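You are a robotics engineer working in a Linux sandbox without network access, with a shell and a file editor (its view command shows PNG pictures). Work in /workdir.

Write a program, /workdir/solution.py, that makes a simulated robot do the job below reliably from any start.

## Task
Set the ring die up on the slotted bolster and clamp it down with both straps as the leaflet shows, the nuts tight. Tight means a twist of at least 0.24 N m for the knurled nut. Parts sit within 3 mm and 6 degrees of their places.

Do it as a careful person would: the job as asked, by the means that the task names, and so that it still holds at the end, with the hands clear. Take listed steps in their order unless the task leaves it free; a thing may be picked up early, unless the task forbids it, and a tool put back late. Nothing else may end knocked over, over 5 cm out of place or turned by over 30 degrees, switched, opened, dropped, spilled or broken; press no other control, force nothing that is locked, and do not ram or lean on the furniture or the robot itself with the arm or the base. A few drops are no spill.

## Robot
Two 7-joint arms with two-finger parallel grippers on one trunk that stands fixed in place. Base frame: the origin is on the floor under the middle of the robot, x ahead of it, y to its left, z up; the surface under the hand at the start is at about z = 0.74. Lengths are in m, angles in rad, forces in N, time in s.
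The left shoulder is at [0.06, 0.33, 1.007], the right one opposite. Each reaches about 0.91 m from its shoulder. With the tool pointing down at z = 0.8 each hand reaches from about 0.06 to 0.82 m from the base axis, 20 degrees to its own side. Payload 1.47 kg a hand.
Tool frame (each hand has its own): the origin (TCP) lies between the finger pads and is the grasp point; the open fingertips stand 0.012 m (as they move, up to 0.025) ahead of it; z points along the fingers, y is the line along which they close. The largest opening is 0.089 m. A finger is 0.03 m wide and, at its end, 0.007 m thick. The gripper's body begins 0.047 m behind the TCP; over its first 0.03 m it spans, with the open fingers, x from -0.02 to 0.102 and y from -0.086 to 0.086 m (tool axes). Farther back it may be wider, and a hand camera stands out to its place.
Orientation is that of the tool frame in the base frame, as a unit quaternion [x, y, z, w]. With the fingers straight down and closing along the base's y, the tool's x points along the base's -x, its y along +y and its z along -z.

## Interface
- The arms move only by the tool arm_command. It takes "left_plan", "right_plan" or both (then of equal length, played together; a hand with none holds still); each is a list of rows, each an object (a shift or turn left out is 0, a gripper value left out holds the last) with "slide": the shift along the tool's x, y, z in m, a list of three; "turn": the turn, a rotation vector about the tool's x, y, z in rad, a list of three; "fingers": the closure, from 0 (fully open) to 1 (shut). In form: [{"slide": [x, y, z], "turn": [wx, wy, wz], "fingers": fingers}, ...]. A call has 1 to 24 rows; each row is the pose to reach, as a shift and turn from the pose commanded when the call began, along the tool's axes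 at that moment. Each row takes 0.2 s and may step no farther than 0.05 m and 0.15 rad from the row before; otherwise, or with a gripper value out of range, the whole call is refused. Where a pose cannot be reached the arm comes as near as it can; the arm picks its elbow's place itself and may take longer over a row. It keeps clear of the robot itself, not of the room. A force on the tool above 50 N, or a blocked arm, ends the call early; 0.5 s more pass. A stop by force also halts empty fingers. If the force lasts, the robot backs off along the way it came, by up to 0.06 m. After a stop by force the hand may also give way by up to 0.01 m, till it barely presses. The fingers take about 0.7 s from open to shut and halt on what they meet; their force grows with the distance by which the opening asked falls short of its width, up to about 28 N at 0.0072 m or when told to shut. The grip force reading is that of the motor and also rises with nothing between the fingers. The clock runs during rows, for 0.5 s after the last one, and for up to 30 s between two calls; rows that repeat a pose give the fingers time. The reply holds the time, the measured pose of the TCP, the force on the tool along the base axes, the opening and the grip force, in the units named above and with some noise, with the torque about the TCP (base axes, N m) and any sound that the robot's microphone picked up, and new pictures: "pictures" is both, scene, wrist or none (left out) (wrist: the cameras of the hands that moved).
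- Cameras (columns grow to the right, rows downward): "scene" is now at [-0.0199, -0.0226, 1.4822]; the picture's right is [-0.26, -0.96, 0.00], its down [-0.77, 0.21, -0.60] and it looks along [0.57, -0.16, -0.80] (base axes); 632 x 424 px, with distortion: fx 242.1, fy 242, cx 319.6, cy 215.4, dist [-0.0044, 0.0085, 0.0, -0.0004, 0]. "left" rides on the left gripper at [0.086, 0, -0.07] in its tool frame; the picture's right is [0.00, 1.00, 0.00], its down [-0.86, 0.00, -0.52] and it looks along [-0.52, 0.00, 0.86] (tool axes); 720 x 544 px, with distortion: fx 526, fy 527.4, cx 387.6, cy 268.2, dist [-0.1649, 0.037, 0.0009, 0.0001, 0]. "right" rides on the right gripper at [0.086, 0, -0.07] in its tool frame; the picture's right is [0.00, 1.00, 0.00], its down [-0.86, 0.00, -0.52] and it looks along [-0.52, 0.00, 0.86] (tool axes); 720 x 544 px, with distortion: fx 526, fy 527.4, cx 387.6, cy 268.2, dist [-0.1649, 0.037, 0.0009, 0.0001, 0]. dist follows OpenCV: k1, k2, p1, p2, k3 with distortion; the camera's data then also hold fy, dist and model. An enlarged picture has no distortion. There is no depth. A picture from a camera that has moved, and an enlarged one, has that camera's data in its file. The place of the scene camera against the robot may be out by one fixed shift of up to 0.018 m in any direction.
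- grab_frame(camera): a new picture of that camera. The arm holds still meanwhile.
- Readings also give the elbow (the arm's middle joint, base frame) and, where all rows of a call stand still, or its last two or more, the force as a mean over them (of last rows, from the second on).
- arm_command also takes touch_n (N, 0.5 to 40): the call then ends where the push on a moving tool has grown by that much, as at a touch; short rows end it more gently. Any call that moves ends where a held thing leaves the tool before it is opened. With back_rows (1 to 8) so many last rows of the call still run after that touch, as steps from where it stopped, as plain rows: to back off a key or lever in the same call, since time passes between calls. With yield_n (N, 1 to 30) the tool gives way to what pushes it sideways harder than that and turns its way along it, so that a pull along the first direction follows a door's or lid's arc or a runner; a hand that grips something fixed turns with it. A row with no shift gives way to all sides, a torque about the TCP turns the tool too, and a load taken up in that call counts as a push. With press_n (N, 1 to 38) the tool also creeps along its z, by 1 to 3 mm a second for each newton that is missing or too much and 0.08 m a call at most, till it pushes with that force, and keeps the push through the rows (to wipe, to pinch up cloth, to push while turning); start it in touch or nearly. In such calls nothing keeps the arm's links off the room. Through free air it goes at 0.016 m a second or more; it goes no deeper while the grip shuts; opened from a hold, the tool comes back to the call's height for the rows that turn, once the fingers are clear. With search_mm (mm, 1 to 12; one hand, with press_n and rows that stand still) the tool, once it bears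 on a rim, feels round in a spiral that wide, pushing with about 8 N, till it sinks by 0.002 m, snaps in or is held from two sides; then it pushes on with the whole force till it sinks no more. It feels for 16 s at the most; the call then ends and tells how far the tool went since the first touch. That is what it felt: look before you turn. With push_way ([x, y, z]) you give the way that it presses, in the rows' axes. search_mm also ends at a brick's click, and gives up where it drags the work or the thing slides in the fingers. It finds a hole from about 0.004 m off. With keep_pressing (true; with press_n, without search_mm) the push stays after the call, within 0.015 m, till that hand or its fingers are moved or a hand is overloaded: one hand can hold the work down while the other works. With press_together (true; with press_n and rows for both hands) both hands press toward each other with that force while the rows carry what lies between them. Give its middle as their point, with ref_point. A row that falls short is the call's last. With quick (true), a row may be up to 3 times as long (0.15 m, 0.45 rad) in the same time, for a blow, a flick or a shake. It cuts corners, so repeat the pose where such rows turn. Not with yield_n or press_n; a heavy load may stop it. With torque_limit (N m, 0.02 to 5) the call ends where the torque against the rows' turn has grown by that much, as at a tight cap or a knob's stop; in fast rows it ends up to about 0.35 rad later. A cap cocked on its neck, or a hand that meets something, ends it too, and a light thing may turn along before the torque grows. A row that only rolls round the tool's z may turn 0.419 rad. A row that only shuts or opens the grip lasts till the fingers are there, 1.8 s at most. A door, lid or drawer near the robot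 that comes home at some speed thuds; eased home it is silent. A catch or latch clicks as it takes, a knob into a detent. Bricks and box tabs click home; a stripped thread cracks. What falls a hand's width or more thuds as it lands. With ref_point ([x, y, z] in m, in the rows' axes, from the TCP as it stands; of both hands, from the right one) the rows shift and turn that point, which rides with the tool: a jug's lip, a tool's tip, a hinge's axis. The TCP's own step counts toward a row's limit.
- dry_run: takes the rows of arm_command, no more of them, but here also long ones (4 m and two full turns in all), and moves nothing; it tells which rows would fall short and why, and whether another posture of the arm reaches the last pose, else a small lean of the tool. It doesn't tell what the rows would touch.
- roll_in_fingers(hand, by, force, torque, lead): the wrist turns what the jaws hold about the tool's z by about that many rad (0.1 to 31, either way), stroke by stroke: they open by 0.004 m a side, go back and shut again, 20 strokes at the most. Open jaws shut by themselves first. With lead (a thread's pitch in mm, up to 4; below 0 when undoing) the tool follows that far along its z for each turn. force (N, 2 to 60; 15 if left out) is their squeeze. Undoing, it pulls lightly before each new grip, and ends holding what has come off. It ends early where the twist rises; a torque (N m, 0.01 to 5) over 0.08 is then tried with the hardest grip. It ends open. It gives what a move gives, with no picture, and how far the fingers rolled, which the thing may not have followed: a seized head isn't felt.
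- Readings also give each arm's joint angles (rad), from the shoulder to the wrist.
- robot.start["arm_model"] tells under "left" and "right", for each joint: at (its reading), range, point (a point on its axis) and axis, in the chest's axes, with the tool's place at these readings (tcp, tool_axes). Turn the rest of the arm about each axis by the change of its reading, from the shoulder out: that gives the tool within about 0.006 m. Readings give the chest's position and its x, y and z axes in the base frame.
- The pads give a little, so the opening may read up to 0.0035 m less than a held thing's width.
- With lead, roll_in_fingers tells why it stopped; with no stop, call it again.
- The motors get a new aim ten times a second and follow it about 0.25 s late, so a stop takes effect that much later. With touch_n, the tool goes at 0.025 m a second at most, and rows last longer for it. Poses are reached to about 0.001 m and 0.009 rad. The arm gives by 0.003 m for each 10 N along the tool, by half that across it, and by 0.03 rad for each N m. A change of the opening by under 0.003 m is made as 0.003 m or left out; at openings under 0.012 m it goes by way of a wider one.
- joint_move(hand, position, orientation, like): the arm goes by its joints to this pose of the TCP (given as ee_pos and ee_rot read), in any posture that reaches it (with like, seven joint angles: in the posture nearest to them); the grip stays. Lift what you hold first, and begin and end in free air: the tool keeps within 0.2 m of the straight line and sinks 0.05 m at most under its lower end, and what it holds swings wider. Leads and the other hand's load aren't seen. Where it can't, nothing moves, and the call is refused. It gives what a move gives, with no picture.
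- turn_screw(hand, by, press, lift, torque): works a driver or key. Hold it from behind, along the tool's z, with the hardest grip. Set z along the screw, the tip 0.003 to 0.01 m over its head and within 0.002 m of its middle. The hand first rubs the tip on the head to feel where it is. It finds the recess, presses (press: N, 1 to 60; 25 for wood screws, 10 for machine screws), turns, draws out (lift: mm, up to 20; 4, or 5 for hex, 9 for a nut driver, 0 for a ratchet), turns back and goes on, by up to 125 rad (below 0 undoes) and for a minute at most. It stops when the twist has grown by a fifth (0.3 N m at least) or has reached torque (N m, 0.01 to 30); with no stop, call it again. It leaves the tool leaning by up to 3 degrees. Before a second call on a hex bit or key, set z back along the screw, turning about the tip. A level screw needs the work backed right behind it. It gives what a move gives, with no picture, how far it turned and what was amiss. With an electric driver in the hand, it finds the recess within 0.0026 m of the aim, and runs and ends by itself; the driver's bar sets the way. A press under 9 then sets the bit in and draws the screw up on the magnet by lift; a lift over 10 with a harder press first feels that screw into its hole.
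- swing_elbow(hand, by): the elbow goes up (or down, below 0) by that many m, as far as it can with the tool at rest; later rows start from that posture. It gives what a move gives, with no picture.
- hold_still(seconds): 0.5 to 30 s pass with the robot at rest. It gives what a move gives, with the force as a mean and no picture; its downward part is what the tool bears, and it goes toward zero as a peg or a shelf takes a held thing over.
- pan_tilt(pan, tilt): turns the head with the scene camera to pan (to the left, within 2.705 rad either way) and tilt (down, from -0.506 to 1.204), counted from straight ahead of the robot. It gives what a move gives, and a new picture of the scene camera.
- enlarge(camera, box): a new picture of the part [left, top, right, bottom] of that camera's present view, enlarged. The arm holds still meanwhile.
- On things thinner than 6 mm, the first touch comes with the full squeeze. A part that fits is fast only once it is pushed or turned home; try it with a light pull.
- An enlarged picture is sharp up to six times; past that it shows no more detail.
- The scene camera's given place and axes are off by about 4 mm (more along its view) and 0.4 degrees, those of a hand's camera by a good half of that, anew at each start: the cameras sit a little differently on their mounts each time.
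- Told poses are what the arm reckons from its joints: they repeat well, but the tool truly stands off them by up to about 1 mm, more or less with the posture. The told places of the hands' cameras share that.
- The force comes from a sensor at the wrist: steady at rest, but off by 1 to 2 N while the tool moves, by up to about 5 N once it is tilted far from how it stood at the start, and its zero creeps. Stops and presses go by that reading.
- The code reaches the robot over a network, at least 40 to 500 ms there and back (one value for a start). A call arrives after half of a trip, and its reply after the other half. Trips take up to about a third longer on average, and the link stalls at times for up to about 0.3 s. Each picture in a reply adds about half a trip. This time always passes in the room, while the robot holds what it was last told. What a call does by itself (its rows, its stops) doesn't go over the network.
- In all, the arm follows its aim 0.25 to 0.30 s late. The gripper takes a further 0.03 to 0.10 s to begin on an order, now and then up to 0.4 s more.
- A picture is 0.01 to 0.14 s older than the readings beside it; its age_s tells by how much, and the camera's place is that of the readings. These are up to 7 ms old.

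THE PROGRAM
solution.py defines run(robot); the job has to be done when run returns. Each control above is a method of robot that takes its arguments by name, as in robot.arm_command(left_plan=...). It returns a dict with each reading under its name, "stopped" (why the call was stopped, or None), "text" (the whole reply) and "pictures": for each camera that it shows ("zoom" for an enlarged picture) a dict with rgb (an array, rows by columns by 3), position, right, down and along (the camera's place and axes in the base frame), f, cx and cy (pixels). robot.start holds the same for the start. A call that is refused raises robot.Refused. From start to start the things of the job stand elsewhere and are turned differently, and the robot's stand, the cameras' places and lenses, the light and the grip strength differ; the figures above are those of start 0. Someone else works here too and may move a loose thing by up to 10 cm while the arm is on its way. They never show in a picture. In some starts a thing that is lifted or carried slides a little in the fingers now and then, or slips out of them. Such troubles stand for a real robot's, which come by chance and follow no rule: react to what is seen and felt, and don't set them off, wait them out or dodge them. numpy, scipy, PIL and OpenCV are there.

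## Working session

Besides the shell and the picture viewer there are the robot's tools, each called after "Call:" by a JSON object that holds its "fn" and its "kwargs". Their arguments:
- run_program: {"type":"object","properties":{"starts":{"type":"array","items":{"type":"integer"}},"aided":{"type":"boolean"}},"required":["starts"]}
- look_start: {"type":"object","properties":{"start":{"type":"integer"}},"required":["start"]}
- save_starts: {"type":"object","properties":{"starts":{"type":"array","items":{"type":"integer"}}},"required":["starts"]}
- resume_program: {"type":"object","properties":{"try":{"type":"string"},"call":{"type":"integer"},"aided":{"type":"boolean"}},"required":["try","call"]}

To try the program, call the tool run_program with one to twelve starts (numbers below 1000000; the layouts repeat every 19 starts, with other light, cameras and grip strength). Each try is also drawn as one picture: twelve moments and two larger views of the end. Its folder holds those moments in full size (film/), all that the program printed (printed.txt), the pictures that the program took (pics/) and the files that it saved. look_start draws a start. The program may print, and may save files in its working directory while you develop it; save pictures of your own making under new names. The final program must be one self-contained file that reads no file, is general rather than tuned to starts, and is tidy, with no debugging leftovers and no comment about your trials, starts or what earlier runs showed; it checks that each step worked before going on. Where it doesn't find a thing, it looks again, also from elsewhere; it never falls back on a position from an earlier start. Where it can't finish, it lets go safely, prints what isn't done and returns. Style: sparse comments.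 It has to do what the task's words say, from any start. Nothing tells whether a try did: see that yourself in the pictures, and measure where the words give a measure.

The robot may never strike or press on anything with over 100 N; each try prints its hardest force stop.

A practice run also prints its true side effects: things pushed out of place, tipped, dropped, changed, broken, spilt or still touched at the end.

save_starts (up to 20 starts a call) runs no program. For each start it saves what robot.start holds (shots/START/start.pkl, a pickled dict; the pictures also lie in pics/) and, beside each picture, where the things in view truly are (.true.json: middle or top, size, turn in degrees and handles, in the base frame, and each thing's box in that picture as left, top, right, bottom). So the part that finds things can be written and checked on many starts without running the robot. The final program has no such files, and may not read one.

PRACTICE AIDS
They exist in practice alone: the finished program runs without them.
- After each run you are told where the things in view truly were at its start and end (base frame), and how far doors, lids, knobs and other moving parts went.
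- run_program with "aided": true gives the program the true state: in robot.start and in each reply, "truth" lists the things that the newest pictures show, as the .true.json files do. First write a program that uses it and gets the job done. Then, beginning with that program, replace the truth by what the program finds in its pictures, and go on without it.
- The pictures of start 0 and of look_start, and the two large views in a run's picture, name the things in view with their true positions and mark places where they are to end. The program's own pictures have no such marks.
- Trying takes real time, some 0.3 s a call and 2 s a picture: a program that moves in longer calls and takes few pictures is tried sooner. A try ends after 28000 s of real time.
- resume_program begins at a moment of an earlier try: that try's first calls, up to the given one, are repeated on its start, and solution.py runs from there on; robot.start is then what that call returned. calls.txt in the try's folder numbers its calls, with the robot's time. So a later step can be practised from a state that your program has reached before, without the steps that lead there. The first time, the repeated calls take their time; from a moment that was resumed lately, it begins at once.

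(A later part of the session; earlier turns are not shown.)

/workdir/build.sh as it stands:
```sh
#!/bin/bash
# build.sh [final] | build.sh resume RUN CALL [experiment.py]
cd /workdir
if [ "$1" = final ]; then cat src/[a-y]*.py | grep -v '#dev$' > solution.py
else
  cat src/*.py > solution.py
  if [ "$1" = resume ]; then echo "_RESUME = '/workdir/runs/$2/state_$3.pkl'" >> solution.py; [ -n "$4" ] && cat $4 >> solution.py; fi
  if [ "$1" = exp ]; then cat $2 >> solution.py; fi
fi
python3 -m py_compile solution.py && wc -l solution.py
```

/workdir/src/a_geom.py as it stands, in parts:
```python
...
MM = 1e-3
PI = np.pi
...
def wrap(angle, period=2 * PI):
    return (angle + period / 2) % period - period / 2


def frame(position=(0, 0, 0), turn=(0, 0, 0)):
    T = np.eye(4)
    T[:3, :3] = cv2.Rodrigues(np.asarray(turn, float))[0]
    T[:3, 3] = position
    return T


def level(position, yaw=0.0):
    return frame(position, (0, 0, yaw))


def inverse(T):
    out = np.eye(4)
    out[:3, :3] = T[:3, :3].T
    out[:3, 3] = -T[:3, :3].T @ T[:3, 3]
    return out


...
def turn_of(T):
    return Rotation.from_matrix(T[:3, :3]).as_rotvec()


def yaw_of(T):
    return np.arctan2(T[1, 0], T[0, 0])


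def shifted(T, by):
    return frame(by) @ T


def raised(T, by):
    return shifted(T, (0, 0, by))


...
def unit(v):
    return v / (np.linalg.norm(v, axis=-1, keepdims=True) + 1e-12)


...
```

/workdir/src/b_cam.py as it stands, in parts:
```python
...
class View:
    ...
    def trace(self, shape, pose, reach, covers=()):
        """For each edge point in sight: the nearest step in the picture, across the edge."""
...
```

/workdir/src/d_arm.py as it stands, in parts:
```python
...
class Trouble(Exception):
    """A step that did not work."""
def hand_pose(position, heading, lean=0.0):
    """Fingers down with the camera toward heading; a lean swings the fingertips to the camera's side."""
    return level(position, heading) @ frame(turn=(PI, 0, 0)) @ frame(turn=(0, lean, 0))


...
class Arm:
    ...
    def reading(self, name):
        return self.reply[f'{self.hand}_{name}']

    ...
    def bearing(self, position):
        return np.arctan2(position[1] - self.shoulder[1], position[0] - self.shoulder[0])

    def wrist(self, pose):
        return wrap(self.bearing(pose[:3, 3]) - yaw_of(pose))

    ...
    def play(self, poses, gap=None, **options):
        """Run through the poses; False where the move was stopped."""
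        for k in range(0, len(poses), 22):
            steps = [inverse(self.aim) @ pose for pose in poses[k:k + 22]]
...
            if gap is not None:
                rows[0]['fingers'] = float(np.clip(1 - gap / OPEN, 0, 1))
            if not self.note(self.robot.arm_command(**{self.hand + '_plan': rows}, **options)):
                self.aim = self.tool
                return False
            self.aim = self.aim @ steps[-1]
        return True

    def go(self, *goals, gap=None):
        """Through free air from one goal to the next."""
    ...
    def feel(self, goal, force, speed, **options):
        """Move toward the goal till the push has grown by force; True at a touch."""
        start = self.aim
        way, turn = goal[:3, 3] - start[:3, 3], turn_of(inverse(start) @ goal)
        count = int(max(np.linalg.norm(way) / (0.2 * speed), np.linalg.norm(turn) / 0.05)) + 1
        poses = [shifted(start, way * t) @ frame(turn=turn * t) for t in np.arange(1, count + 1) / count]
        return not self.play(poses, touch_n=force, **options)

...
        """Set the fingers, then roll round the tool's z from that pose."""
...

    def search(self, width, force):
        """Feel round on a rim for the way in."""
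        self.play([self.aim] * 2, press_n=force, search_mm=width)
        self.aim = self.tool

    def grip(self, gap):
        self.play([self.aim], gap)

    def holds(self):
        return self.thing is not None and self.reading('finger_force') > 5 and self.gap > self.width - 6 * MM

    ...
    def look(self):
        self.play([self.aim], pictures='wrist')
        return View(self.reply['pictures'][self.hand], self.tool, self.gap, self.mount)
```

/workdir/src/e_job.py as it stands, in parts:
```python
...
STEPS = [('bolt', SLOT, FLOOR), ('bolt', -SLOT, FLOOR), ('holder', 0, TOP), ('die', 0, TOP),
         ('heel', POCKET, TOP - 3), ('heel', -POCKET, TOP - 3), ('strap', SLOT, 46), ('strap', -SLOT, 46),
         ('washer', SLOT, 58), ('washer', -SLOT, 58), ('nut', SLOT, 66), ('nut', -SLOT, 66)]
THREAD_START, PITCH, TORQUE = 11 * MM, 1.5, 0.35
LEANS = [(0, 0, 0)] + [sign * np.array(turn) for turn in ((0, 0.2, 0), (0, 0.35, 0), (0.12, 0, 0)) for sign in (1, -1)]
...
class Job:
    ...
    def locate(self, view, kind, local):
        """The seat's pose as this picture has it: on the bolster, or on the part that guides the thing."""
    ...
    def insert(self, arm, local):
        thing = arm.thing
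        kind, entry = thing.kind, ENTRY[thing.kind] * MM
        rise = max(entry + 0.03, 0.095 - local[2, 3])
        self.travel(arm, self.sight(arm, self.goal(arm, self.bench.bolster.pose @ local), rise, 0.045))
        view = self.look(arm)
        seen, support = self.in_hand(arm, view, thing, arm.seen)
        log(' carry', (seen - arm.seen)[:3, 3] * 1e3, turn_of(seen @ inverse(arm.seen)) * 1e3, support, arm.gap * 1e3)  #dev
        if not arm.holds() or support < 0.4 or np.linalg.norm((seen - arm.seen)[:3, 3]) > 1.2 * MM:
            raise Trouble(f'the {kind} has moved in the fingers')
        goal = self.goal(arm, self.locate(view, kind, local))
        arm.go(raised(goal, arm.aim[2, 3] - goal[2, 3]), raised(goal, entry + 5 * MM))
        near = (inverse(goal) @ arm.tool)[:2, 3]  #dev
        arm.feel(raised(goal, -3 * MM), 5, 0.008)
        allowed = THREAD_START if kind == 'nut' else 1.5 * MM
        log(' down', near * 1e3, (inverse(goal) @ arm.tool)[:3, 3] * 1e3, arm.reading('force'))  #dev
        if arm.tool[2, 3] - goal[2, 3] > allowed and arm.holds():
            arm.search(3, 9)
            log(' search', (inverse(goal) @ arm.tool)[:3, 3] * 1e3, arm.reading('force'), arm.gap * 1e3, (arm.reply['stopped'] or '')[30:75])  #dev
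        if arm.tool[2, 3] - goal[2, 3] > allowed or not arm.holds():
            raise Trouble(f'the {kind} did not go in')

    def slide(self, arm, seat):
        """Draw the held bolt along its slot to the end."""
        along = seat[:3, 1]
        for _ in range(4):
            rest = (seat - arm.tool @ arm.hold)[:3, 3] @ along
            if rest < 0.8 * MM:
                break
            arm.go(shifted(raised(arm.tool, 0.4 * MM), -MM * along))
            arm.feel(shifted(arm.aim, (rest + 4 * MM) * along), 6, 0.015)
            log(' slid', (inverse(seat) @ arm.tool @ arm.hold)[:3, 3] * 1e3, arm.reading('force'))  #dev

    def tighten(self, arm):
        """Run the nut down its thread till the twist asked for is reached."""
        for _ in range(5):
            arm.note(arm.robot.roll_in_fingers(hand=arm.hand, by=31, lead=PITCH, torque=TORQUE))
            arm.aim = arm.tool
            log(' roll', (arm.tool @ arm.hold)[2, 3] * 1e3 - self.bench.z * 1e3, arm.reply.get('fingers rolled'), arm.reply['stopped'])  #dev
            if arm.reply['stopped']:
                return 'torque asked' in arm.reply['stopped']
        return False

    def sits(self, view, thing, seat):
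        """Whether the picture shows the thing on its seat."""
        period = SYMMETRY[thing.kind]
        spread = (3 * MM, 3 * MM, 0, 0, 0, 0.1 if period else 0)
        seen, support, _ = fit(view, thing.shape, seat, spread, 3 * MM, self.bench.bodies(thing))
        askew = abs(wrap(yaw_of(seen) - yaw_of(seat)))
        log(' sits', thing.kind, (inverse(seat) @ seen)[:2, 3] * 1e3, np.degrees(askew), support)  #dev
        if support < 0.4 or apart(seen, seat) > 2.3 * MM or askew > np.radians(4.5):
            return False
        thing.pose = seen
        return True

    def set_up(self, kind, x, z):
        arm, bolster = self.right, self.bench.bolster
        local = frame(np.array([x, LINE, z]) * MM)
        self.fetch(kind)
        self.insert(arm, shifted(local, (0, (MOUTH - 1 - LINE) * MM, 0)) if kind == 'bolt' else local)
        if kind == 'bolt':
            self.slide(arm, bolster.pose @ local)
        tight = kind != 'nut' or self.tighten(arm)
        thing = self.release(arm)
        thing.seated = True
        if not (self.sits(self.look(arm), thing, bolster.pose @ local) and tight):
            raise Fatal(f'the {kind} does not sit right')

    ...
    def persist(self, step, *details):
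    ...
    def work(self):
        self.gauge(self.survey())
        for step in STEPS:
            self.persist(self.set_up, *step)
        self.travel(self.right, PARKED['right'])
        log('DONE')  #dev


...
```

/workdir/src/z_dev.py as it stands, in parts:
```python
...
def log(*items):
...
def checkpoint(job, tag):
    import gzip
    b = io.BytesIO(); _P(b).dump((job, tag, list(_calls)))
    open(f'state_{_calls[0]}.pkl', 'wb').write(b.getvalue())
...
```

```bash
cd /workdir && python3 - <<'EOF'
import re
p='src/d_arm.py'
s=open(p).read()
s=s.replace("""            rows = [{'slide': step[:3, 3].tolist(), 'turn': turn_of(step).tolist()} for step in steps]
""","""            rows, last = [], np.zeros(3)
            for step in steps:
                turn = turn_of(step)
                last = turn - 2 * PI * unit(turn) * (np.linalg.norm(turn - last) > PI)
                rows.append({'slide': step[:3, 3].tolist(), 'turn': last.tolist()})
""")
s=s.replace("""    def search(self, width, force):""","""    def roll(self, start, by, step, gap, **options):
        \"\"\"Set the fingers, then roll round the tool's z from that pose.\"\"\"
        angles = np.linspace(0, by, int(abs(by) / step) + 2)
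        return self.play([start @ level((0, 0, 0), angle) for angle in [*angles, by]], gap, **options)

    def search(self, width, force):""")
open(p,'w').write(s)
EOF
cat > /tmp/exp_roll.py <<'EOF'
def _run(robot):
    arm = Arm(robot, 'right')
    centre = np.array([0.5481, -0.0873, arm.tool[2, 3]])
    z0 = centre[2]
    total = 0
    gap = 0.046
    def pose(w):
        return hand_pose((*centre[:2], z0 - total / (2 * PI) * 1.5 * MM), arm.bearing(centre) - w)
    w = arm.wrist(arm.tool)
    while total < 33:
        by = min(2.4 - w, 33.01 - total)
        ok = arm.roll(raised(pose(w), -1.0 * MM) if total == 0 else pose(w), by, 0.4, 0, torque_limit=0.15)
        now = arm.wrist(arm.tool)
        total += now - w
        log('stroke', total, ok, (arm.tool[:3, 3] - centre) * 1e3, arm.reading('force'), arm.reading('moment'), arm.gap * 1e3)
        if not ok or total >= 32.9: break
        arm.grip(gap)
        w = -2.4
        arm.roll(pose(now), w - now, 0.4, gap)
    for k in range(4):
        now = arm.wrist(arm.tool)
        arm.grip(gap)
        w = wrap(arm.bearing(centre) + PI / 2 + 2.4 - PI / 2, PI) + PI / 2 - 2.4
        arm.roll(pose(now), w - now, 0.4, gap)
        arm.grip(0)
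        ok = arm.roll(pose(w), 2.0, 0.1, None, torque_limit=0.35)
        total += arm.wrist(arm.tool) - w
        log('slow', total, w, np.degrees(yaw_of(pose(w))), ok, (arm.tool[:3, 3] - centre) * 1e3, arm.reading('force'), np.array(arm.reading('moment')) * 1e3, arm.gap * 1e3, arm.reply['stopped'])
        if not ok: break
    for k in range(3):
        ok = arm.roll(arm.aim, 0.3, 0.02, None, torque_limit=0.35)
        log('again', arm.wrist(arm.tool), ok, np.array(arm.reading('moment')) * 1e3, arm.reply['stopped'])
    log(arm.reply['text'])
    arm.grip(gap)
    arm.go(arm.aim @ frame((0, 0, -0.07)))
    arm.look()
EOF
./build.sh exp /tmp/exp_roll.py
```

```text
1383 solution.py
```

Call:
{"fn": "resume_program", "kwargs": {"try": "runs/015_start1", "call": 224}}

```text
start 1: the program ran to its end; ended at 811 s after 42 calls; force stops 0; side effects: none; picture: runs/017_start1/film.png
truly, at the start (base frame, m): die holder middle [0.383, -0.45, 0.749], turned 107.0 degrees; ring die middle [0.485, -0.356, 0.754], turned -162.0 degrees; tee bolt middle [0.67, -0.168, 0.776], turned 93.0 degrees; heel block middle [0.442, -0.219, 0.75], turned 33.0 degrees; clamp strap middle [0.367, 0.006, 0.746], turned -116.0 degrees; tee bolt middle [0.504, -0.53, 0.776], turned -141.0 degrees; heel block middle [0.515, -0.463, 0.75], turned -93.0 degrees; clamp strap middle [0.609, -0.333, 0.746], turned 171.0 degrees; thick washer middle [0.369, -0.221, 0.744], turned 176.0 degrees; knurled nut middle [0.636, 0.049, 0.749], turned -120.0 degrees; knurled nut middle [0.67, -0.254, 0.749], turned 100.0 degrees; slotted bolster middle [0.539, -0.16, 0.76], turned -90.0 degrees; clip carton middle [0.418, 0.22, 0.749], turned 0.0 degrees; tag carton middle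 [0.528, 0.22, 0.749], turned 0.0 degrees; ear defenders middle [0.1, -0.85, 1.001], turned 170.0 degrees; leaflet middle [0.821, -0.149, 0.873], turned -88.0 degrees
truly, at the end (base frame, m): die holder middle [0.548, -0.16, 0.777], turned 90.0 degrees; ring die middle [0.549, -0.161, 0.782], turned -133.0 degrees; tee bolt middle [0.548, -0.088, 0.785], turned 87.0 degrees; heel block middle [0.549, -0.054, 0.775], turned 90.0 degrees; clamp strap middle [0.546, -0.232, 0.792], turned -90.0 degrees; thick washer middle [0.548, -0.088, 0.802], turned 169.0 degrees; tee bolt middle [0.547, -0.232, 0.785], turned -93.0 degrees; heel block middle [0.548, -0.266, 0.775], turned -90.0 degrees; clamp strap middle [0.548, -0.087, 0.792], turned -90.0 degrees; thick washer middle [0.547, -0.232, 0.802], turned 178.0 degrees; knurled nut middle [0.547, -0.232, 0.815], turned 143.0 degrees; knurled nut middle [0.548, -0.088, 0.815], turned 113.0 degrees; slotted bolster middle [0.539, -0.16, 0.76], turned -90.0 degrees; leaflet middle [0.821, -0.149, 0.873], turned -88.0 degrees; tag carton middle [0.528, 0.22, 0.749], turned 0.0 degrees; brown mailer front wall middle [0.371, 0.49, 0.741], turned to 0.0 degrees (shut 90.0, open 0.0)
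truly, parts that move: brown mailer front wall turns from 90 (shut) to 0 (open) degrees: 0 at the start, 0 to 0 on the way, 0 at the end; brown mailer left front ear turns from 90 (shut) to 0 (open) degrees: -0 at the start, -0 to -0 on the way, -0 at the end; brown mailer right front ear turns from 90 (shut) to 0 (open) degrees: -0 at the start, -0 to -0 on the way, -0 at the end
```

```bash
cd /workdir && grep -v '^left\|^chest' runs/017_start1/log.txt | cut -c1-300; cut -c1-250 runs/017_start1/trace.txt | sed -n '1,8p;28,42p'
```

```text
1 p0 stroke 2.96 True [ 0.1 -0.5 -0.9] [ 0.   0.  -0.1] [-0.  0. -0.] 33.30
4 p0 stroke 7.75 True [-0.1 -1.1 -1.2] [0.4 0.4 0.2] [-0.  0.  0.] 33.60
7 p0 stroke 12.55 True [ 0.1 -0.6 -2.3] [ 0.4  0.4 -0.1] [-0.  0.  0.] 34.00
10 p0 stroke 17.34 True [ 0.  -0.2 -3.3] [ 0.2  1.1 -0.3] [0.1 0.1 0. ] 34.00
13 p0 stroke 22.13 True [-0.1 -0.6 -4.7] [ 0.5  0.9 -0.3] [0.1 0.1 0. ] 33.60
16 p0 stroke 26.92 True [-0.4 -0.7 -6.1] [0.4 0.4 0.1] [0. 0. 0.] 33.30
19 p0 stroke 31.72 True [-0.1 -0.5 -6.9] [ 0.3  0.8 -0.3] [0. 0. 0.] 32.90
22 p0 stroke 33.00 True [-0.6 -0.6 -8.1] [ 0.5 -0.2 -0.2] [0.  0.1 0. ] 33.30
27 p0 slow 35.00 -1.11 90.00 True [ 0.   0.1 -8. ] [ 0.3  1.2 -0.2] [130.  50.  20.] 33.30 None
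32 p0 slow 36.99 -1.11 90.00 True [-0.3 -0.1 -8. ] [ 0.6 -0.1 -0.2] [60. 90.  0.] 33.30 None
36 p0 slow 38.40 -1.11 90.00 False [-0.2 -0.3 -9. ] [ 1.6  1.7 -0.3] [  30.   60. -340.] 32.90 stopped in row 18 (right hand): the torque grew by the amount asked; the commanded pose is now the measured one
37 p0 again 0.31 False [ 120.  -70. -240.] stopped in row 4 (right hand): the torque grew by the amount asked; the commanded pose is now the measured one
38 p0 again 0.31 False [  40.   60. -280.] stopped in row 4 (right hand): the torque grew by the amount asked; the commanded pose is now the measured one
39 p0 again 0.33 False [-180.    0. -210.] stopped in row 4 (right hand): the torque grew by the amount asked; the commanded pose is now the measured one
39 p0 time: 806.3
right_ee_pos: [0.5477, -0.0876, 0.8345]
right_ee_rot: [0.998, 0.068, 0.001, 0.0]
right_force: [0.1, 0.3, 0.2]
right_moment: [-0.18, 0.0, -0.21]
right_finger_gap: 0.0329
right_finger_force: 25.7
right_joint angles: [0.342, 0.407, 0.131, 1.909, -0.072, 0.829, 0.374]
right_elbow: [0.212, -0.269, 1.2549]
right joints allow a turn about the tool's z of: [3.316, -4.014]
stopped in row 4 (right hand): the torque grew by the amount asked; the commanded pose is now the measured one
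42 p1 real time 225.61 cpu 0.60
1 p0 t=704 arm_command right {'torque_limit': 0.15} pos=[548.2 -87.8 842.6] rot=[-0.569  0.822  0.001 -0.003] F=[0.0, 0.0, -0.1] M=[-0.03, 0.03, -0.01] gap=33.3 grip=27.0  []
2 p0 t=705 arm_command right {} pos=[548.2 -87.7 842.6] rot=[-0.569  0.822  0.001 -0.003] F=[0.3, -0.1, 0.1] M=[0.02, 0.04, 0.0] gap=45.6 grip=0.1  []
3 p0 t=709 arm_command right {} pos=[547.5 -87.9 842.8] rot=[ 0.137  0.991 -0.003  0.   ] F=[0.3, -0.1, -0.2] M=[0.01, 0.05, -0.01] gap=45.6 grip=0.1  []
4 p0 t=713 arm_command right {'torque_limit': 0.15} pos=[548.  -88.4 842.3] rot=[-0.569  0.822  0.    -0.001] F=[0.4, 0.4, 0.2] M=[-0.01, 0.02, 0.02] gap=33.6 grip=27.5  []
5 p0 t=715 arm_command right {} pos=[547.9 -87.9 842.5] rot=[-0.57   0.822 -0.001 -0.001] F=[0.2, 0.0, 0.2] M=[-0.01, 0.03, 0.0] gap=46.0 grip=0.1  []
6 p0 t=718 arm_command right {} pos=[547.8 -88.  841.6] rot=[ 0.138  0.99  -0.002 -0.003] F=[0.3, -0.1, 0.0] M=[0.0, 0.06, 0.0] gap=46.0 grip=0.0  []
7 p0 t=722 arm_command right {'torque_limit': 0.15} pos=[548.2 -87.9 841.2] rot=[-0.569  0.822  0.002 -0.002] F=[0.4, 0.4, -0.1] M=[-0.01, 0.03, 0.02] gap=34.0 grip=28.0  []
8 p0 t=724 arm_command right {} pos=[547.5 -87.9 841.5] rot=[-0.569  0.822  0.001 -0.003] F=[-0.1, 0.3, -0.3] M=[-0.05, -0.01, 0.0] gap=46.0 grip=0.1  []
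28 p0 t=780 arm_command right {} pos=[548.1 -88.2 835.6] rot=[ 0.978 -0.21  -0.002  0.002] F=[0.5, 0.1, 0.0] M=[-0.02, 0.07, 0.0] gap=46.4 grip=0.0  []
29 p0 t=783 arm_command right {} pos=[547.8 -87.4 835.5] rot=[ 0.705  0.709 -0.002  0.001] F=[0.3, 0.1, -0.2] M=[-0.01, 0.05, -0.01] gap=46.4 grip=0.0  []
30 p0 t=784 arm_command right {} pos=[547.8 -87.7 835.5] rot=[ 0.707  0.708 -0.003  0.001] F=[0.3, 0.0, -0.2] M=[-0.02, 0.06, 0.0] gap=33.3 grip=27.3  []
31 p0 t=790 arm_command right {'torque_limit': 0.35} pos=[547.8 -87.4 835.5] rot=[ 0.978 -0.209 -0.001  0.001] F=[0.4, 0.4, -0.2] M=[0.07, 0.04, 0.01] gap=33.3 grip=28.3  []
32 p0 t=791 arm_command right {'torque_limit': 0.35} pos=[547.8 -87.4 835.5] rot=[ 0.978 -0.209 -0.001  0.001] F=[0.6, -0.1, -0.2] M=[0.06, 0.09, 0.0] gap=33.3 grip=27.7  []
33 p0 t=792 arm_command right {} pos=[547.8 -87.4 835.5] rot=[ 0.978 -0.209 -0.001  0.001] F=[0.3, -0.1, -0.2] M=[0.01, 0.06, 0.0] gap=45.6 grip=0.0  []
34 p0 t=794 arm_command right {} pos=[548.4 -88.3 834.5] rot=[ 0.704  0.71  -0.004  0.   ] F=[0.4, 0.0, -0.1] M=[0.02, 0.06, -0.01] gap=45.6 grip=0.1  []
35 p0 t=796 arm_command right {} pos=[547.6 -88.1 834.7] rot=[ 0.705  0.71  -0.004  0.   ] F=[0.0, -0.4, 0.0] M=[0.03, 0.05, 0.0] gap=33.6 grip=27.5  []
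36 p0 t=801 arm_command right {'torque_limit': 0.35} pos=[547.9 -87.6 834.5] rot=[ 0.997  0.082  0.    -0.001] F=[1.6, 1.7, -0.3] M=[0.03, 0.06, -0.34] gap=32.9 grip=25.9 stopped in row 18 (right hand): the torque grew by the amount asked; the comman
37 p0 t=803 arm_command right {'torque_limit': 0.35} pos=[547.7 -87.6 834.5] rot=[0.997 0.077 0.    0.   ] F=[-0.1, 0.0, 0.1] M=[0.12, -0.07, -0.24] gap=32.9 grip=26.3 stopped in row 4 (right hand): the torque grew by the amount asked; the commanded 
38 p0 t=805 arm_command right {'torque_limit': 0.35} pos=[547.7 -87.6 834.5] rot=[0.997 0.074 0.    0.   ] F=[0.3, 0.5, 0.0] M=[0.04, 0.06, -0.28] gap=32.9 grip=25.4 stopped in row 4 (right hand): the torque grew by the amount asked; the commanded po
39 p0 t=806 arm_command right {'torque_limit': 0.35} pos=[547.7 -87.6 834.5] rot=[0.998 0.068 0.001 0.   ] F=[0.1, 0.3, 0.2] M=[-0.18, 0.0, -0.21] gap=32.9 grip=25.7 stopped in row 4 (right hand): the torque grew by the amount asked; the commanded po
40 p0 t=808 arm_command right {} pos=[547.6 -87.6 834.4] rot=[0.997 0.074 0.001 0.001] F=[0.5, -0.2, -0.1] M=[0.04, 0.08, 0.0] gap=46.4 grip=0.0  []
41 p0 t=809 arm_command right {} pos=[547.5 -87.7 905.4] rot=[0.997 0.074 0.001 0.   ] F=[0.3, -0.2, 0.0] M=[0.03, 0.06, 0.0] gap=46.4 grip=0.0  []
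42 p1 t=810 arm_command right {'pictures': 'wrist'} pos=[547.5 -87.9 904.9] rot=[0.997 0.074 0.001 0.001] F=[0.3, 0.0, 0.0] M=[0.01, 0.05, 0.0] gap=46.4 grip=0.2  []
```

```bash
cd /workdir
python3 - <<'EOF'
p='src/e_job.py'
s=open(p).read()
a=s.index("    def tighten(self, arm):"); b=s.index("    def sits(self")
s=s[:a]+'''    def tighten(self, arm, seat):
        """Run the nut down its thread, stroke by stroke round the bolt's axis, till it is tight."""
        top = shifted(arm.tool, (*(seat - arm.tool @ arm.hold)[:2, 3], 0))[:3, 3]
        needed = 2 * PI * ((arm.tool @ arm.hold - seat)[2, 3] + BOLT_PLAY) / PITCH
        gap, turned, slowly = arm.width + 0.012, 0.0, False
        # Gripped along the slot, the nut draws the bolt back to the slot's end.
        along_slot = wrap(arm.bearing(top) - yaw_of(seat) + SWING - PI / 2, PI) + PI / 2 - SWING

        def pose(wrist):
            return hand_pose(top - (0, 0, PITCH * min(turned, needed) / (2 * PI)), arm.bearing(top) - wrist)

        while turned < needed + 4 * PI:
            start = arm.wrist(arm.tool)
            slowly |= turned > needed - 3.2
            if turned:
                arm.grip(gap)
                fresh = along_slot if slowly else -SWING
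                arm.roll(pose(start), fresh - start, 0.4, gap)
                start = fresh
                arm.grip(0)
            else:
                turned = 0.01
            if not arm.holds():
                break
            zero = arm.reading('moment')[2]
            if slowly:
                free = arm.roll(pose(start), SWING - start, 0.12, 0, torque_limit=TORQUE)
            else:
                free = arm.roll(raised(pose(start), -0.7 * MM), min(SWING - start, needed - 3 - turned), 0.4, 0,
                                torque_limit=TORQUE / 2)
            turned += arm.wrist(arm.tool) - start
            twist = zero - arm.reading('moment')[2]
            log(' stroke', turned, needed, slowly, free, twist, arm.reading('force'), arm.gap * 1e3)  #dev
            if slowly and (twist > 0.29 or not free):
                arm.roll(arm.aim, 0.2, 0.02, 0, torque_limit=TORQUE)
                log(' again', zero - arm.reading('moment')[2], arm.reply['stopped'])  #dev
                return turned > needed - 2.5 * PI
            slowly |= not free
        return False

'''+s[b:]
s=s.replace("THREAD_START, PITCH, TORQUE = 11 * MM, 1.5, 0.35","THREAD_START, PITCH, BOLT_PLAY, TORQUE, SWING = 11 * MM, 1.5 * MM, 0.7 * MM, 0.37, 2.4")
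s=s.replace("self.tighten(arm)","self.tighten(arm, self.seat)")
s=s.replace("""        goal = self.goal(arm, self.locate(view, kind, local))
""","""        self.seat = self.locate(view, kind, local)
        goal = self.goal(arm, self.seat)
""")
a=s.index("        near = (inverse(goal) @ arm.tool)"); b=s.index("    def slide(self")
s=s[:a]+'''        near = (arm.tool - goal)[:2, 3]  #dev
        allowed = THREAD_START if kind == 'nut' else 1.5 * MM
        arm.feel(raised(goal, -3 * MM), 5, 0.008)
        log(' down', near * 1e3, (arm.tool - goal)[:3, 3] * 1e3, arm.reading('force'))  #dev
        for _ in range(3):
            rest = arm.tool[2, 3] - goal[2, 3]
            if not arm.holds():
                break
            if rest < allowed:
                return
            if rest > entry - 1.3 * MM:
                arm.search(3, 9)
            else:
                arm.feel(raised(goal, -3 * MM), 13, 0.008)
            log(' search' if rest > entry - 1.3 * MM else ' push', (arm.tool - goal)[:3, 3] * 1e3, arm.reading('force'), arm.gap * 1e3, (arm.reply['stopped'] or '')[30:75])  #dev
        if arm.tool[2, 3] - goal[2, 3] > allowed or not arm.holds():
            raise Trouble(f'the {kind} did not go in')

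'''+s[b:]
s=s.replace("""        for step in STEPS:
            self.persist(self.set_up, *step)
""","""        self.finish(0)

    def finish(self, first):
        for index, step in list(enumerate(STEPS))[first:]:
            checkpoint(self, index)  #dev
            self.persist(self.set_up, *step)
""")
open(p,'w').write(s)
EOF
./build.sh
```

```text
1390 solution.py
```

Call:
{"fn": "run_program", "kwargs": {"starts": [0,3,4,5]}}

```text
start 0: the program ran to its end; ended at 712 s after 325 calls; force stops 0; side effects: none; picture: runs/018_start0/film.png
truly, at the start (base frame, m): die holder middle [0.394, 0.029, 0.749], turned -177.0 degrees; ring die middle [0.642, -0.453, 0.754], turned -49.0 degrees; tee bolt middle [0.653, 0.113, 0.776], turned 169.0 degrees; heel block middle [0.496, -0.267, 0.75], turned 18.0 degrees; clamp strap middle [0.708, -0.179, 0.746], turned -113.0 degrees; thick washer middle [0.431, -0.127, 0.744], turned -36.0 degrees; tee bolt middle [0.392, -0.213, 0.776], turned -178.0 degrees; heel block middle [0.497, -0.202, 0.75], turned -131.0 degrees; clamp strap middle [0.516, -0.519, 0.746], turned 171.0 degrees; thick washer middle [0.697, -0.458, 0.744], turned -119.0 degrees; knurled nut middle [0.482, 0.046, 0.749], turned -2.0 degrees; knurled nut middle [0.533, -0.387, 0.749], turned -107.0 degrees; slotted bolster middle [0.589, -0.16, 0.76], turned -90.0 degrees; clip carton middle [0.468, 0.22, 0.749], turned 0.0 degrees; tag carton middle [0.578, 0.22, 0.749], turned 0.0 degrees; brown mailer right inner wall middle [0.512, 0.291, 0.741], turned to 0.0 degrees (shut 90.0, open 0.0)
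truly, at the end (base frame, m): die holder middle [0.598, -0.16, 0.777], turned 90.0 degrees; ring die middle [0.598, -0.16, 0.782], turned 4.0 degrees; tee bolt middle [0.598, -0.088, 0.785], turned 177.0 degrees; heel block middle [0.599, -0.266, 0.775], turned 90.0 degrees; clamp strap middle [0.598, -0.232, 0.792], turned -90.0 degrees; thick washer middle [0.598, -0.232, 0.802], turned -48.0 degrees; heel block middle [0.599, -0.053, 0.775], turned -90.0 degrees; clamp strap middle [0.598, -0.089, 0.792], turned -90.0 degrees; knurled nut middle [0.598, -0.088, 0.815], turned -21.0 degrees; knurled nut middle [0.598, -0.232, 0.815], turned -104.0 degrees; brown mailer front wall middle [0.421, 0.49, 0.741], turned to 0.0 degrees (shut 90.0, open 0.0); brown mailer left front ear middle [0.422, 0.611, 0.741], turned to -0.0 degrees (shut 90.0, open 0.0); brown mailer right front ear middle [0.422, 0.369, 0.741], turned to -0.0 degrees (shut 90.0, open 0.0); brown mailer middle [0.512, 0.49, 0.741], turned -90.0 degrees; brown mailer left outer wall middle [0.512, 0.62, 0.741], turned to -0.0 degrees (shut 90.0, open 0.0); brown mailer right outer wall middle [0.512, 0.36, 0.741], turned to -0.0 degrees (shut 90.0, open 0.0)
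truly, parts that move: brown mailer right inner wall turns from 90 (shut) to 0 (open) degrees: 0 at the start, 0 to 0 on the way, 0 at the end; brown mailer front wall turns from 90 (shut) to 0 (open) degrees: 0 at the start, 0 to 0 on the way, 0 at the end; brown mailer left front ear turns from 90 (shut) to 0 (open) degrees: -0 at the start, -0 to -0 on the way, -0 at the end; brown mailer right front ear turns from 90 (shut) to 0 (open) degrees: -0 at the start, -0 to -0 on the way, -0 at the end; brown mailer right wall top turns from 90 (shut) to 0 (open) degrees: 0 at the start, 0 to 0 on the way, 0 at the end; brown mailer left outer wall turns from 90 (shut) to 0 (open) degrees: -0 at the start, -0 to -0 on the way, -0 at the end; brown mailer right outer wall turns from 90 (shut) to 0 (open) degrees: -0 at the start, -0 to -0 on the way, -0 at the end
325 p78 DONE

start 3: the program ran to its end; ended at 764 s after 336 calls; force stops 0; side effects: none; picture: runs/018_start3/film.png
truly, at the start (base frame, m): die holder middle [0.408, -0.206, 0.749], turned -102.0 degrees; ring die middle [0.457, -0.418, 0.754], turned -48.0 degrees; tee bolt middle [0.652, -0.283, 0.776], turned -164.0 degrees; heel block middle [0.368, 0.006, 0.75], turned 111.0 degrees; clamp strap middle [0.483, 0.022, 0.746], turned -111.0 degrees; tee bolt middle [0.65, -0.389, 0.776], turned -106.0 degrees; heel block middle [0.516, -0.446, 0.75], turned -132.0 degrees; clamp strap middle [0.36, -0.396, 0.746], turned -126.0 degrees; thick washer middle [0.427, -0.499, 0.744], turned -169.0 degrees; knurled nut middle [0.645, -0.035, 0.749], turned -57.0 degrees; knurled nut middle [0.493, -0.543, 0.749], turned -112.0 degrees; slotted bolster middle [0.539, -0.21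, 0.76], turned -90.0 degrees; clip carton middle [0.418, 0.17, 0.749], turned 0.0 degrees; tag carton middle [0.528, 0.17, 0.749], turned 0.0 degrees; brown mailer right inner wall middle [0.462, 0.241, 0.741], turned to 0.0 degrees (shut 90.0, open 0.0); leaflet middle [0.804, -0.226, 0.873], turned -91.0 degrees
truly, at the end (base frame, m): die holder middle [0.548, -0.21, 0.777], turned -90.0 degrees; tee bolt middle [0.548, -0.138, 0.785], turned 177.0 degrees; heel block middle [0.548, -0.315, 0.775], turned 90.0 degrees; clamp strap middle [0.548, -0.137, 0.792], turned -90.0 degrees; tee bolt middle [0.548, -0.282, 0.785], turned -93.0 degrees; clamp strap middle [0.548, -0.282, 0.792], turned -90.0 degrees; knurled nut middle [0.548, -0.282, 0.815], turned -138.0 degrees; brown mailer front wall middle [0.371, 0.44, 0.741], turned to 0.0 degrees (shut 90.0, open 0.0); brown mailer left front ear middle [0.372, 0.561, 0.741], turned to -0.0 degrees (shut 90.0, open 0.0); brown mailer right front ear middle [0.372, 0.319, 0.741], turned to -0.0 degrees (shut 90.0, open 0.0); brown mailer middle [0.462, 0.44, 0.741], turned -90.0 degrees; brown mailer left outer wall middle [0.462, 0.57, 0.741], turned to -0.0 degrees (shut 90.0, open 0.0); slotted bolster middle [0.539, -0.21, 0.76], turned -90.0 degrees; brown mailer left inner wall middle [0.462, 0.639, 0.741], turned to 0.0 degrees (shut 90.0, open 0.0); brown mailer right outer wall middle [0.462, 0.31, 0.741], turned to -0.0 degrees (shut 90.0, open 0.0); brown mailer left back ear middle [0.551, 0.561, 0.741], turned to 0.0 degrees (shut 90.0, open 0.0)
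truly, parts that move: brown mailer right inner wall turns from 90 (shut) to 0 (open) degrees: 0 at the start, 0 to 0 on the way, 0 at the end; brown mailer front wall turns from 90 (shut) to 0 (open) degrees: 0 at the start, 0 to 0 on the way, 0 at the end; brown mailer left front ear turns from 90 (shut) to 0 (open) degrees: -0 at the start, -0 to -0 on the way, -0 at the end; brown mailer right front ear turns from 90 (shut) to 0 (open) degrees: -0 at the start, -0 to -0 on the way, -0 at the end; brown mailer left outer wall turns from 90 (shut) to 0 (open) degrees: -0 at the start, -0 to -0 on the way, -0 at the end; brown mailer left wall top turns from 90 (shut) to 0 (open) degrees: 0 at the start, 0 to 0 on the way, 0 at the end; brown mailer left inner wall turns from 90 (shut) to 0 (open) degrees: 0 at the start, 0 to 0 on the way, 0 at the end; brown mailer right outer wall turns from 90 (shut) to 0 (open) degrees: -0 at the start, -0 to -0 on the way, -0 at the end
336 p78 DONE

start 4: the program ran to its end; ended at 662 s after 315 calls; force stops 0; side effects: none; picture: runs/018_start4/film.png
truly, at the start (base frame, m): die holder middle [0.381, -0.125, 0.749], turned 71.0 degrees; ring die middle [0.434, -0.383, 0.754], turned -140.0 degrees; tee bolt middle [0.355, 0.063, 0.776], turned -65.0 degrees; heel block middle [0.445, 0.052, 0.75], turned 101.0 degrees; clamp strap middle [0.565, 0.023, 0.746], turned -26.0 degrees; thick washer middle [0.433, -0.034, 0.744], turned 75.0 degrees; tee bolt middle [0.653, -0.25, 0.776], turned -74.0 degrees; heel block middle [0.442, -0.283, 0.75], turned -14.0 degrees; clamp strap middle [0.574, -0.394, 0.746], turned 122.0 degrees; thick washer middle [0.543, -0.494, 0.744], turned -121.0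 degrees; knurled nut middle [0.697, -0.181, 0.749], turned 172.0 degrees; clip carton middle [0.418, 0.17, 0.749], turned 0.0 degrees; tag carton middle [0.528, 0.17, 0.749], turned 0.0 degrees; slotted bolster middle [0.539, -0.21, 0.76], turned -90.0 degrees; brown mailer right inner wall middle [0.461, 0.241, 0.741], turned to 0.0 degrees (shut 90.0, open 0.0); brown mailer right wall top middle [0.461, 0.275, 0.741], turned to 0.0 degrees (shut 90.0, open 0.0)
truly, at the end (base frame, m): die holder middle [0.548, -0.21, 0.777], turned 90.0 degrees; tee bolt middle [0.548, -0.282, 0.785], turned -93.0 degrees; heel block middle [0.549, -0.316, 0.775], turned 90.0 degrees; clamp strap middle [0.548, -0.28, 0.792], turned -91.0 degrees; thick washer middle [0.548, -0.138, 0.802], turned 39.0 degrees; tee bolt middle [0.548, -0.138, 0.785], turned -93.0 degrees; knurled nut middle [0.548, -0.282, 0.815], turned 93.0 degrees; brown mailer front wall middle [0.371, 0.44, 0.741], turned to 0.0 degrees (shut 90.0, open 0.0); brown mailer left front ear middle [0.372, 0.561, 0.741], turned to -0.0 degrees (shut 90.0, open 0.0); brown mailer right front ear middle [0.372, 0.319, 0.741], turned to -0.0 degrees (shut 90.0, open 0.0); brown mailer middle [0.461, 0.44, 0.741], turned -90.0 degrees; brown mailer left outer wall middle [0.461, 0.57, 0.741], turned to -0.0 degrees (shut 90.0, open 0.0); slotted bolster middle [0.539, -0.21, 0.76], turned -90.0 degrees; brown mailer left inner wall middle [0.461, 0.639, 0.741], turned to 0.0 degrees (shut 90.0, open 0.0); brown mailer right outer wall middle [0.461, 0.31, 0.741], turned to -0.0 degrees (shut 90.0, open 0.0); brown mailer left back ear middle [0.55, 0.561, 0.741], turned to 0.0 degrees (shut 90.0, open 0.0)
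truly, parts that move: brown mailer right inner wall turns from 90 (shut) to 0 (open) degrees: 0 at the start, 0 to 0 on the way, 0 at the end; brown mailer right wall top turns from 90 (shut) to 0 (open) degrees: 0 at the start, 0 to 0 on the way, 0 at the end; brown mailer front wall turns from 90 (shut) to 0 (open) degrees: 0 at the start, 0 to 0 on the way, 0 at the end; brown mailer left front ear turns from 90 (shut) to 0 (open) degrees: -0 at the start, -0 to -0 on the way, -0 at the end; brown mailer right front ear turns from 90 (shut) to 0 (open) degrees: -0 at the start, -0 to -0 on the way, -0 at the end; brown mailer left outer wall turns from 90 (shut) to 0 (open) degrees: -0 at the start, -0 to -0 on the way, -0 at the end; brown mailer right outer wall turns from 90 (shut) to 0 (open) degrees: -0 at the start, -0 to -0 on the way, -0 at the end; brown mailer right back ear turns from 90 (shut) to 0 (open) degrees: 0 at the start, 0 to 0 on the way, 0 at the end
315 p70 DONE

start 5: the program ran to its end; ended at 618 s after 300 calls; force stops 0; side effects: none; picture: runs/018_start5/film.png
truly, at the start (base frame, m): die holder middle [0.423, 0.025, 0.749], turned 58.0 degrees; ring die middle [0.474, -0.126, 0.754], turned -60.0 degrees; tee bolt middle [0.499, 0.193, 0.776], turned -103.0 degrees; heel block middle [0.582, 0.054, 0.75], turned 83.0 degrees; clamp strap middle [0.42, 0.167, 0.746], turned 169.0 degrees; thick washer middle [0.503, -0.045, 0.744], turned -170.0 degrees; tee bolt middle [0.444, -0.319, 0.776], turned 90.0 degrees; heel block middle [0.673, -0.295, 0.75], turned 140.0 degrees; clamp strap middle [0.6, -0.311, 0.746], turned -90.0 degrees; thick washer middle [0.418, -0.171, 0.744], turned -72.0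 degrees; knurled nut middle [0.669, 0.05, 0.749], turned -175.0 degrees; knurled nut middle [0.428, -0.384, 0.749], turned 128.0 degrees; clip carton middle [0.468, 0.27, 0.749], turned 0.0 degrees; tag carton middle [0.578, 0.27, 0.749], turned 0.0 degrees; brown mailer right inner wall middle [0.511, 0.341, 0.741], turned to 0.0 degrees (shut 90.0, open 0.0); slotted bolster middle [0.589, -0.11, 0.76], turned -90.0 degrees
truly, at the end (base frame, m): die holder middle [0.598, -0.11, 0.777], turned 90.0 degrees; ring die middle [0.598, -0.11, 0.782], turned -99.0 degrees; tee bolt middle [0.598, -0.038, 0.785], turned 177.0 degrees; heel block middle [0.598, -0.216, 0.775], turned 90.0 degrees; clamp strap middle [0.597, -0.037, 0.792], turned 90.0 degrees; thick washer middle [0.598, -0.038, 0.802], turned 110.0 degrees; heel block middle [0.598, -0.003, 0.775], turned 90.0 degrees; knurled nut middle [0.598, -0.038, 0.815], turned -158.0 degrees; brown mailer front wall middle [0.421, 0.54, 0.741], turned to 0.0 degrees (shut 90.0, open 0.0); brown mailer right front ear middle [0.422, 0.419, 0.741], turned to -0.0 degrees (shut 90.0, open 0.0); brown mailer left front ear middle [0.422, 0.661, 0.741], turned to -0.0 degrees (shut 90.0, open 0.0); brown mailer middle [0.511, 0.54, 0.741], turned -90.0 degrees; brown mailer right outer wall middle [0.511, 0.41, 0.741], turned to -0.0 degrees (shut 90.0, open 0.0); brown mailer right wall top middle [0.511, 0.375, 0.741], turned to 0.0 degrees (shut 90.0, open 0.0); ear defenders middle [0.15, -0.8, 1.001], turned 170.0 degrees; brown mailer right inner wall middle [0.511, 0.341, 0.741], turned to 0.0 degrees (shut 90.0, open 0.0)
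truly, parts that move: brown mailer right inner wall turns from 90 (shut) to 0 (open) degrees: 0 at the start, 0 to 0 on the way, 0 at the end; brown mailer front wall turns from 90 (shut) to 0 (open) degrees: 0 at the start, 0 to 0 on the way, 0 at the end; brown mailer right front ear turns from 90 (shut) to 0 (open) degrees: -0 at the start, -0 to -0 on the way, -0 at the end; brown mailer left front ear turns from 90 (shut) to 0 (open) degrees: -0 at the start, -0 to -0 on the way, -0 at the end; brown mailer right outer wall turns from 90 (shut) to 0 (open) degrees: -0 at the start, -0 to -0 on the way, -0 at the end; brown mailer right wall top turns from 90 (shut) to 0 (open) degrees: 0 at the start, 0 to 0 on the way, 0 at the end; brown mailer right back ear turns from 90 (shut) to 0 (open) degrees: 0 at the start, 0 to 0 on the way, 0 at the end
300 p65 DONE
```

```bash
cd /workdir && for s in 0 3 4 5; do echo "== $s"; grep -h 'TROUBLE\|relay\|lost\|found\|search\|push\|put down\|real\|cal \|again\|short' runs/018_start$s/log.txt | cut -c1-150; done; grep -h stroke runs/018_start0/log.txt | head -12
```

```text
== 0
19 p6 cal [ 589.  -160.5  740.5] 0.89 [ 1.5  0.3 -2.9] [ 0.1 -0.1 -0.9]
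34 p10 lost heel [ 498.8 -202.8  740.5]
34 p10 found heel [ 495.5 -267.6  740.5] 1.00 0.79
34 p10 relay bolt right 6.00
44 p13 put down [0.2 0.8 0. ]
101 p30 relay heel right 4.00
111 p33 put down [ 0.1 -0.1 -0.2]
165 p50 lost washer [ 432.8 -128.3  740.5]
183 p56 found washer [ 696.9 -458.2  740.5] 1.00 0.90
243 p64  again 0.04 stopped in row 4 (right hand): the torque grew by the amount asked; the commanded pose is now the measured one
248 p66 lost nut [ 531.7 -388.6  740.5]
248 p66 TROUBLE the nut is not where it was
268 p74 found nut [481.9  45.8 740.5] 1.00 0.78
321 p77  again 0.15 stopped in row 5 (right hand): the torque grew by the amount asked; the commanded pose is now the measured one
325 p78 real time 1110.14 cpu 22.94
== 3
19 p6 cal [ 538.5 -209.   740.6] 0.86 [ 0.2  2.4 -5.2] [-0.8  3.3  0.3]
73 p21  push [-0.3  1.4 14.1] [-0.3  2.5 -0.1] 30.00  the force on the tool changed by as much as 
74 p21  push [ 0.   1.3 13.8] [-0.4  2.6 -0.1] 30.00  the force on the tool changed by as much as 
75 p21  push [ 0.   0.8 13.4] [-0.6  2.5  0.3] 30.00  the force on the tool changed by as much as 
75 p21 TROUBLE the die did not go in
81 p22 put down [ 0.   0.1 -1.2]
95 p26  push [ 3.3  3.8 12.4] [-0.4  1.8 -1.8] 28.80  the force on the tool changed by as much as 
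96 p26  push [ 3.8  4.4 10.8] [-0.9  2.6 -1.1] 28.80  the force on the tool changed by as much as 
97 p26  push [ 4.1  4.6 11. ] [-0.5  3.1 -2. ] 28.80  the force on the tool changed by as much as 
97 p26 TROUBLE the die did not go in
102 p27 put down [0.7 0.  1.4]
105 p28 lost die [ 645.7 -207.   740.7]
105 p28 found die [ 641.6 -213.7  740.7] 1.00 0.70
133 p37 lost heel [371.    5.9 740.7]
133 p37 TROUBLE the heel is not where it was
145 p42 found heel [ 515.9 -443.9  740.7] 1.00 0.69
188 p55 lost washer [ 350.  -111.5  740.7]
188 p55 TROUBLE the washer is not where it was
200 p60 found washer [ 427.1 -496.8  740.7] 1.00 0.80
228 p69 lost nut [ 490.5 -532.7  740.7]
228 p69 found nut [ 493.  -542.8  740.7] 1.00 0.83
228 p69 TROUBLE the nut is not where it was
280 p73  again 0.14 stopped in row 5 (right hand): the torque grew by the amount asked; the commanded pose is now the measured one
332 p77  again 0.16 stopped in row 5 (right hand): the torque grew by the amount asked; the commanded pose is now the measured one
336 p78 real time 1259.00 cpu 23.14
== 4
19 p6 cal [ 539.5 -209.3  740.7] 0.83 [-0.9  0.4 -1.5] [ 0.5  1.2 -0.3]
73 p21  push [ 0.2  0.5 14.8] [-0.4  0.5 -0.9] 30.10  the force on the tool changed by as much as 
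74 p21  push [ 0.1  0.  14.1] [-0.6  1.7  0.3] 30.10  the force on the tool changed by as much as 
75 p21  push [ 0.   0.2 13.6] [-0.6  1.  -0.5] 30.10  the force on the tool changed by as much as 
75 p21 TROUBLE the die did not go in
80 p22 put down [ 0.4  0.4 -1.2]
94 p26  push [2.2 5.5 9.4] [0.2 0.5 0.7] 29.50 : the force on the tool changed by as much as
95 p26  push [2.2 5.7 9.1] [0.3 0.8 0.7] 29.50  the force on the tool changed by as much as 
96 p26  push [2.6 5.7 8.9] [-0.4  0.7  1.2] 29.50  the force on the tool changed by as much as 
96 p26 TROUBLE the die did not go in
101 p27 put down [ 0.4 -0.4  1.8]
104 p28 lost die [ 645.1 -225.6  740.7]
104 p28 found die [ 640.4 -234.7  740.7] 1.00 0.67
199 p57 lost nut [ 696.8 -181.7  740.7]
199 p57 TROUBLE the nut is not where it was
210 p61 short [191.  256.5 -53.3]
212 p62 found nut [ 377.5 -521.8  740.7] 1.00 0.73
258 p65  again 0.17 stopped in row 5 (right hand): the torque grew by the amount asked; the commanded pose is now the measured one
310 p69  again 0.25 stopped in row 4 (right hand): the torque grew by the amount asked; the commanded pose is now the measured one
315 p70 real time 1138.30 cpu 20.44
== 5
19 p6 cal [ 588.2 -109.7  739.5] 0.82 [-1.2 -0.3  0.6] [0.6 3.3 1.1]
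144 p43  push [0.5 0.1 1.9] [-2.1 -0.7  8. ] 24.00 
145 p43  push [0.5 0.1 1.9] [-1.9 -0.7  8. ] 24.00 
146 p43  push [0.6 0.1 1.9] [-1.9 -0.5  8. ] 24.00 
146 p43 TROUBLE the washer did not go in
151 p44 put down [-0.1 -0.2  1.7]
230 p56  again 0.05 stopped in row 4 (right hand): the torque grew by the amount asked; the commanded pose is now the measured one
233 p57 relay nut right 6.00
244 p60 put down [-0.1  0.6  0.3]
296 p64  again 0.23 stopped in row 4 (right hand): the torque grew by the amount asked; the commanded pose is now the measured one
300 p65 real time 1081.42 cpu 21.80
209 p64  stroke 3.81 38.12 False True -0.01 [ 0.6  0.4 -0.2] 33.60
213 p64  stroke 8.61 38.12 False True -0.02 [0.2 0.8 0.1] 32.60
217 p64  stroke 13.42 38.12 False True -0.01 [ 0.4  0.7 -0.1] 33.30
221 p64  stroke 18.22 38.12 False True -0.03 [0.2 0.2 0. ] 33.60
225 p64  stroke 23.03 38.12 False True -0.02 [ 0.2  0.8 -0.2] 33.90
229 p64  stroke 27.84 38.12 False True -0.02 [-0.7  1.1  0.8] 33.90
233 p64  stroke 32.64 38.12 False True -0.01 [0.4 0.5 0.1] 33.60
237 p64  stroke 35.12 38.12 False True -0.02 [-0.3  0.   3. ] 33.30
242 p64  stroke 38.77 38.12 True False 0.39 [ 1.1  0.9 -0.4] 32.60
279 p77  stroke 0.43 37.28 False True 0.00 [ 0.4  0.2 -0.1] 33.60
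283 p77  stroke 5.23 37.28 False True -0.01 [-0.9  0.8  0. ] 33.60
287 p77  stroke 10.04 37.28 False True -0.01 [ 0.   1.8 -0.2] 32.60
```

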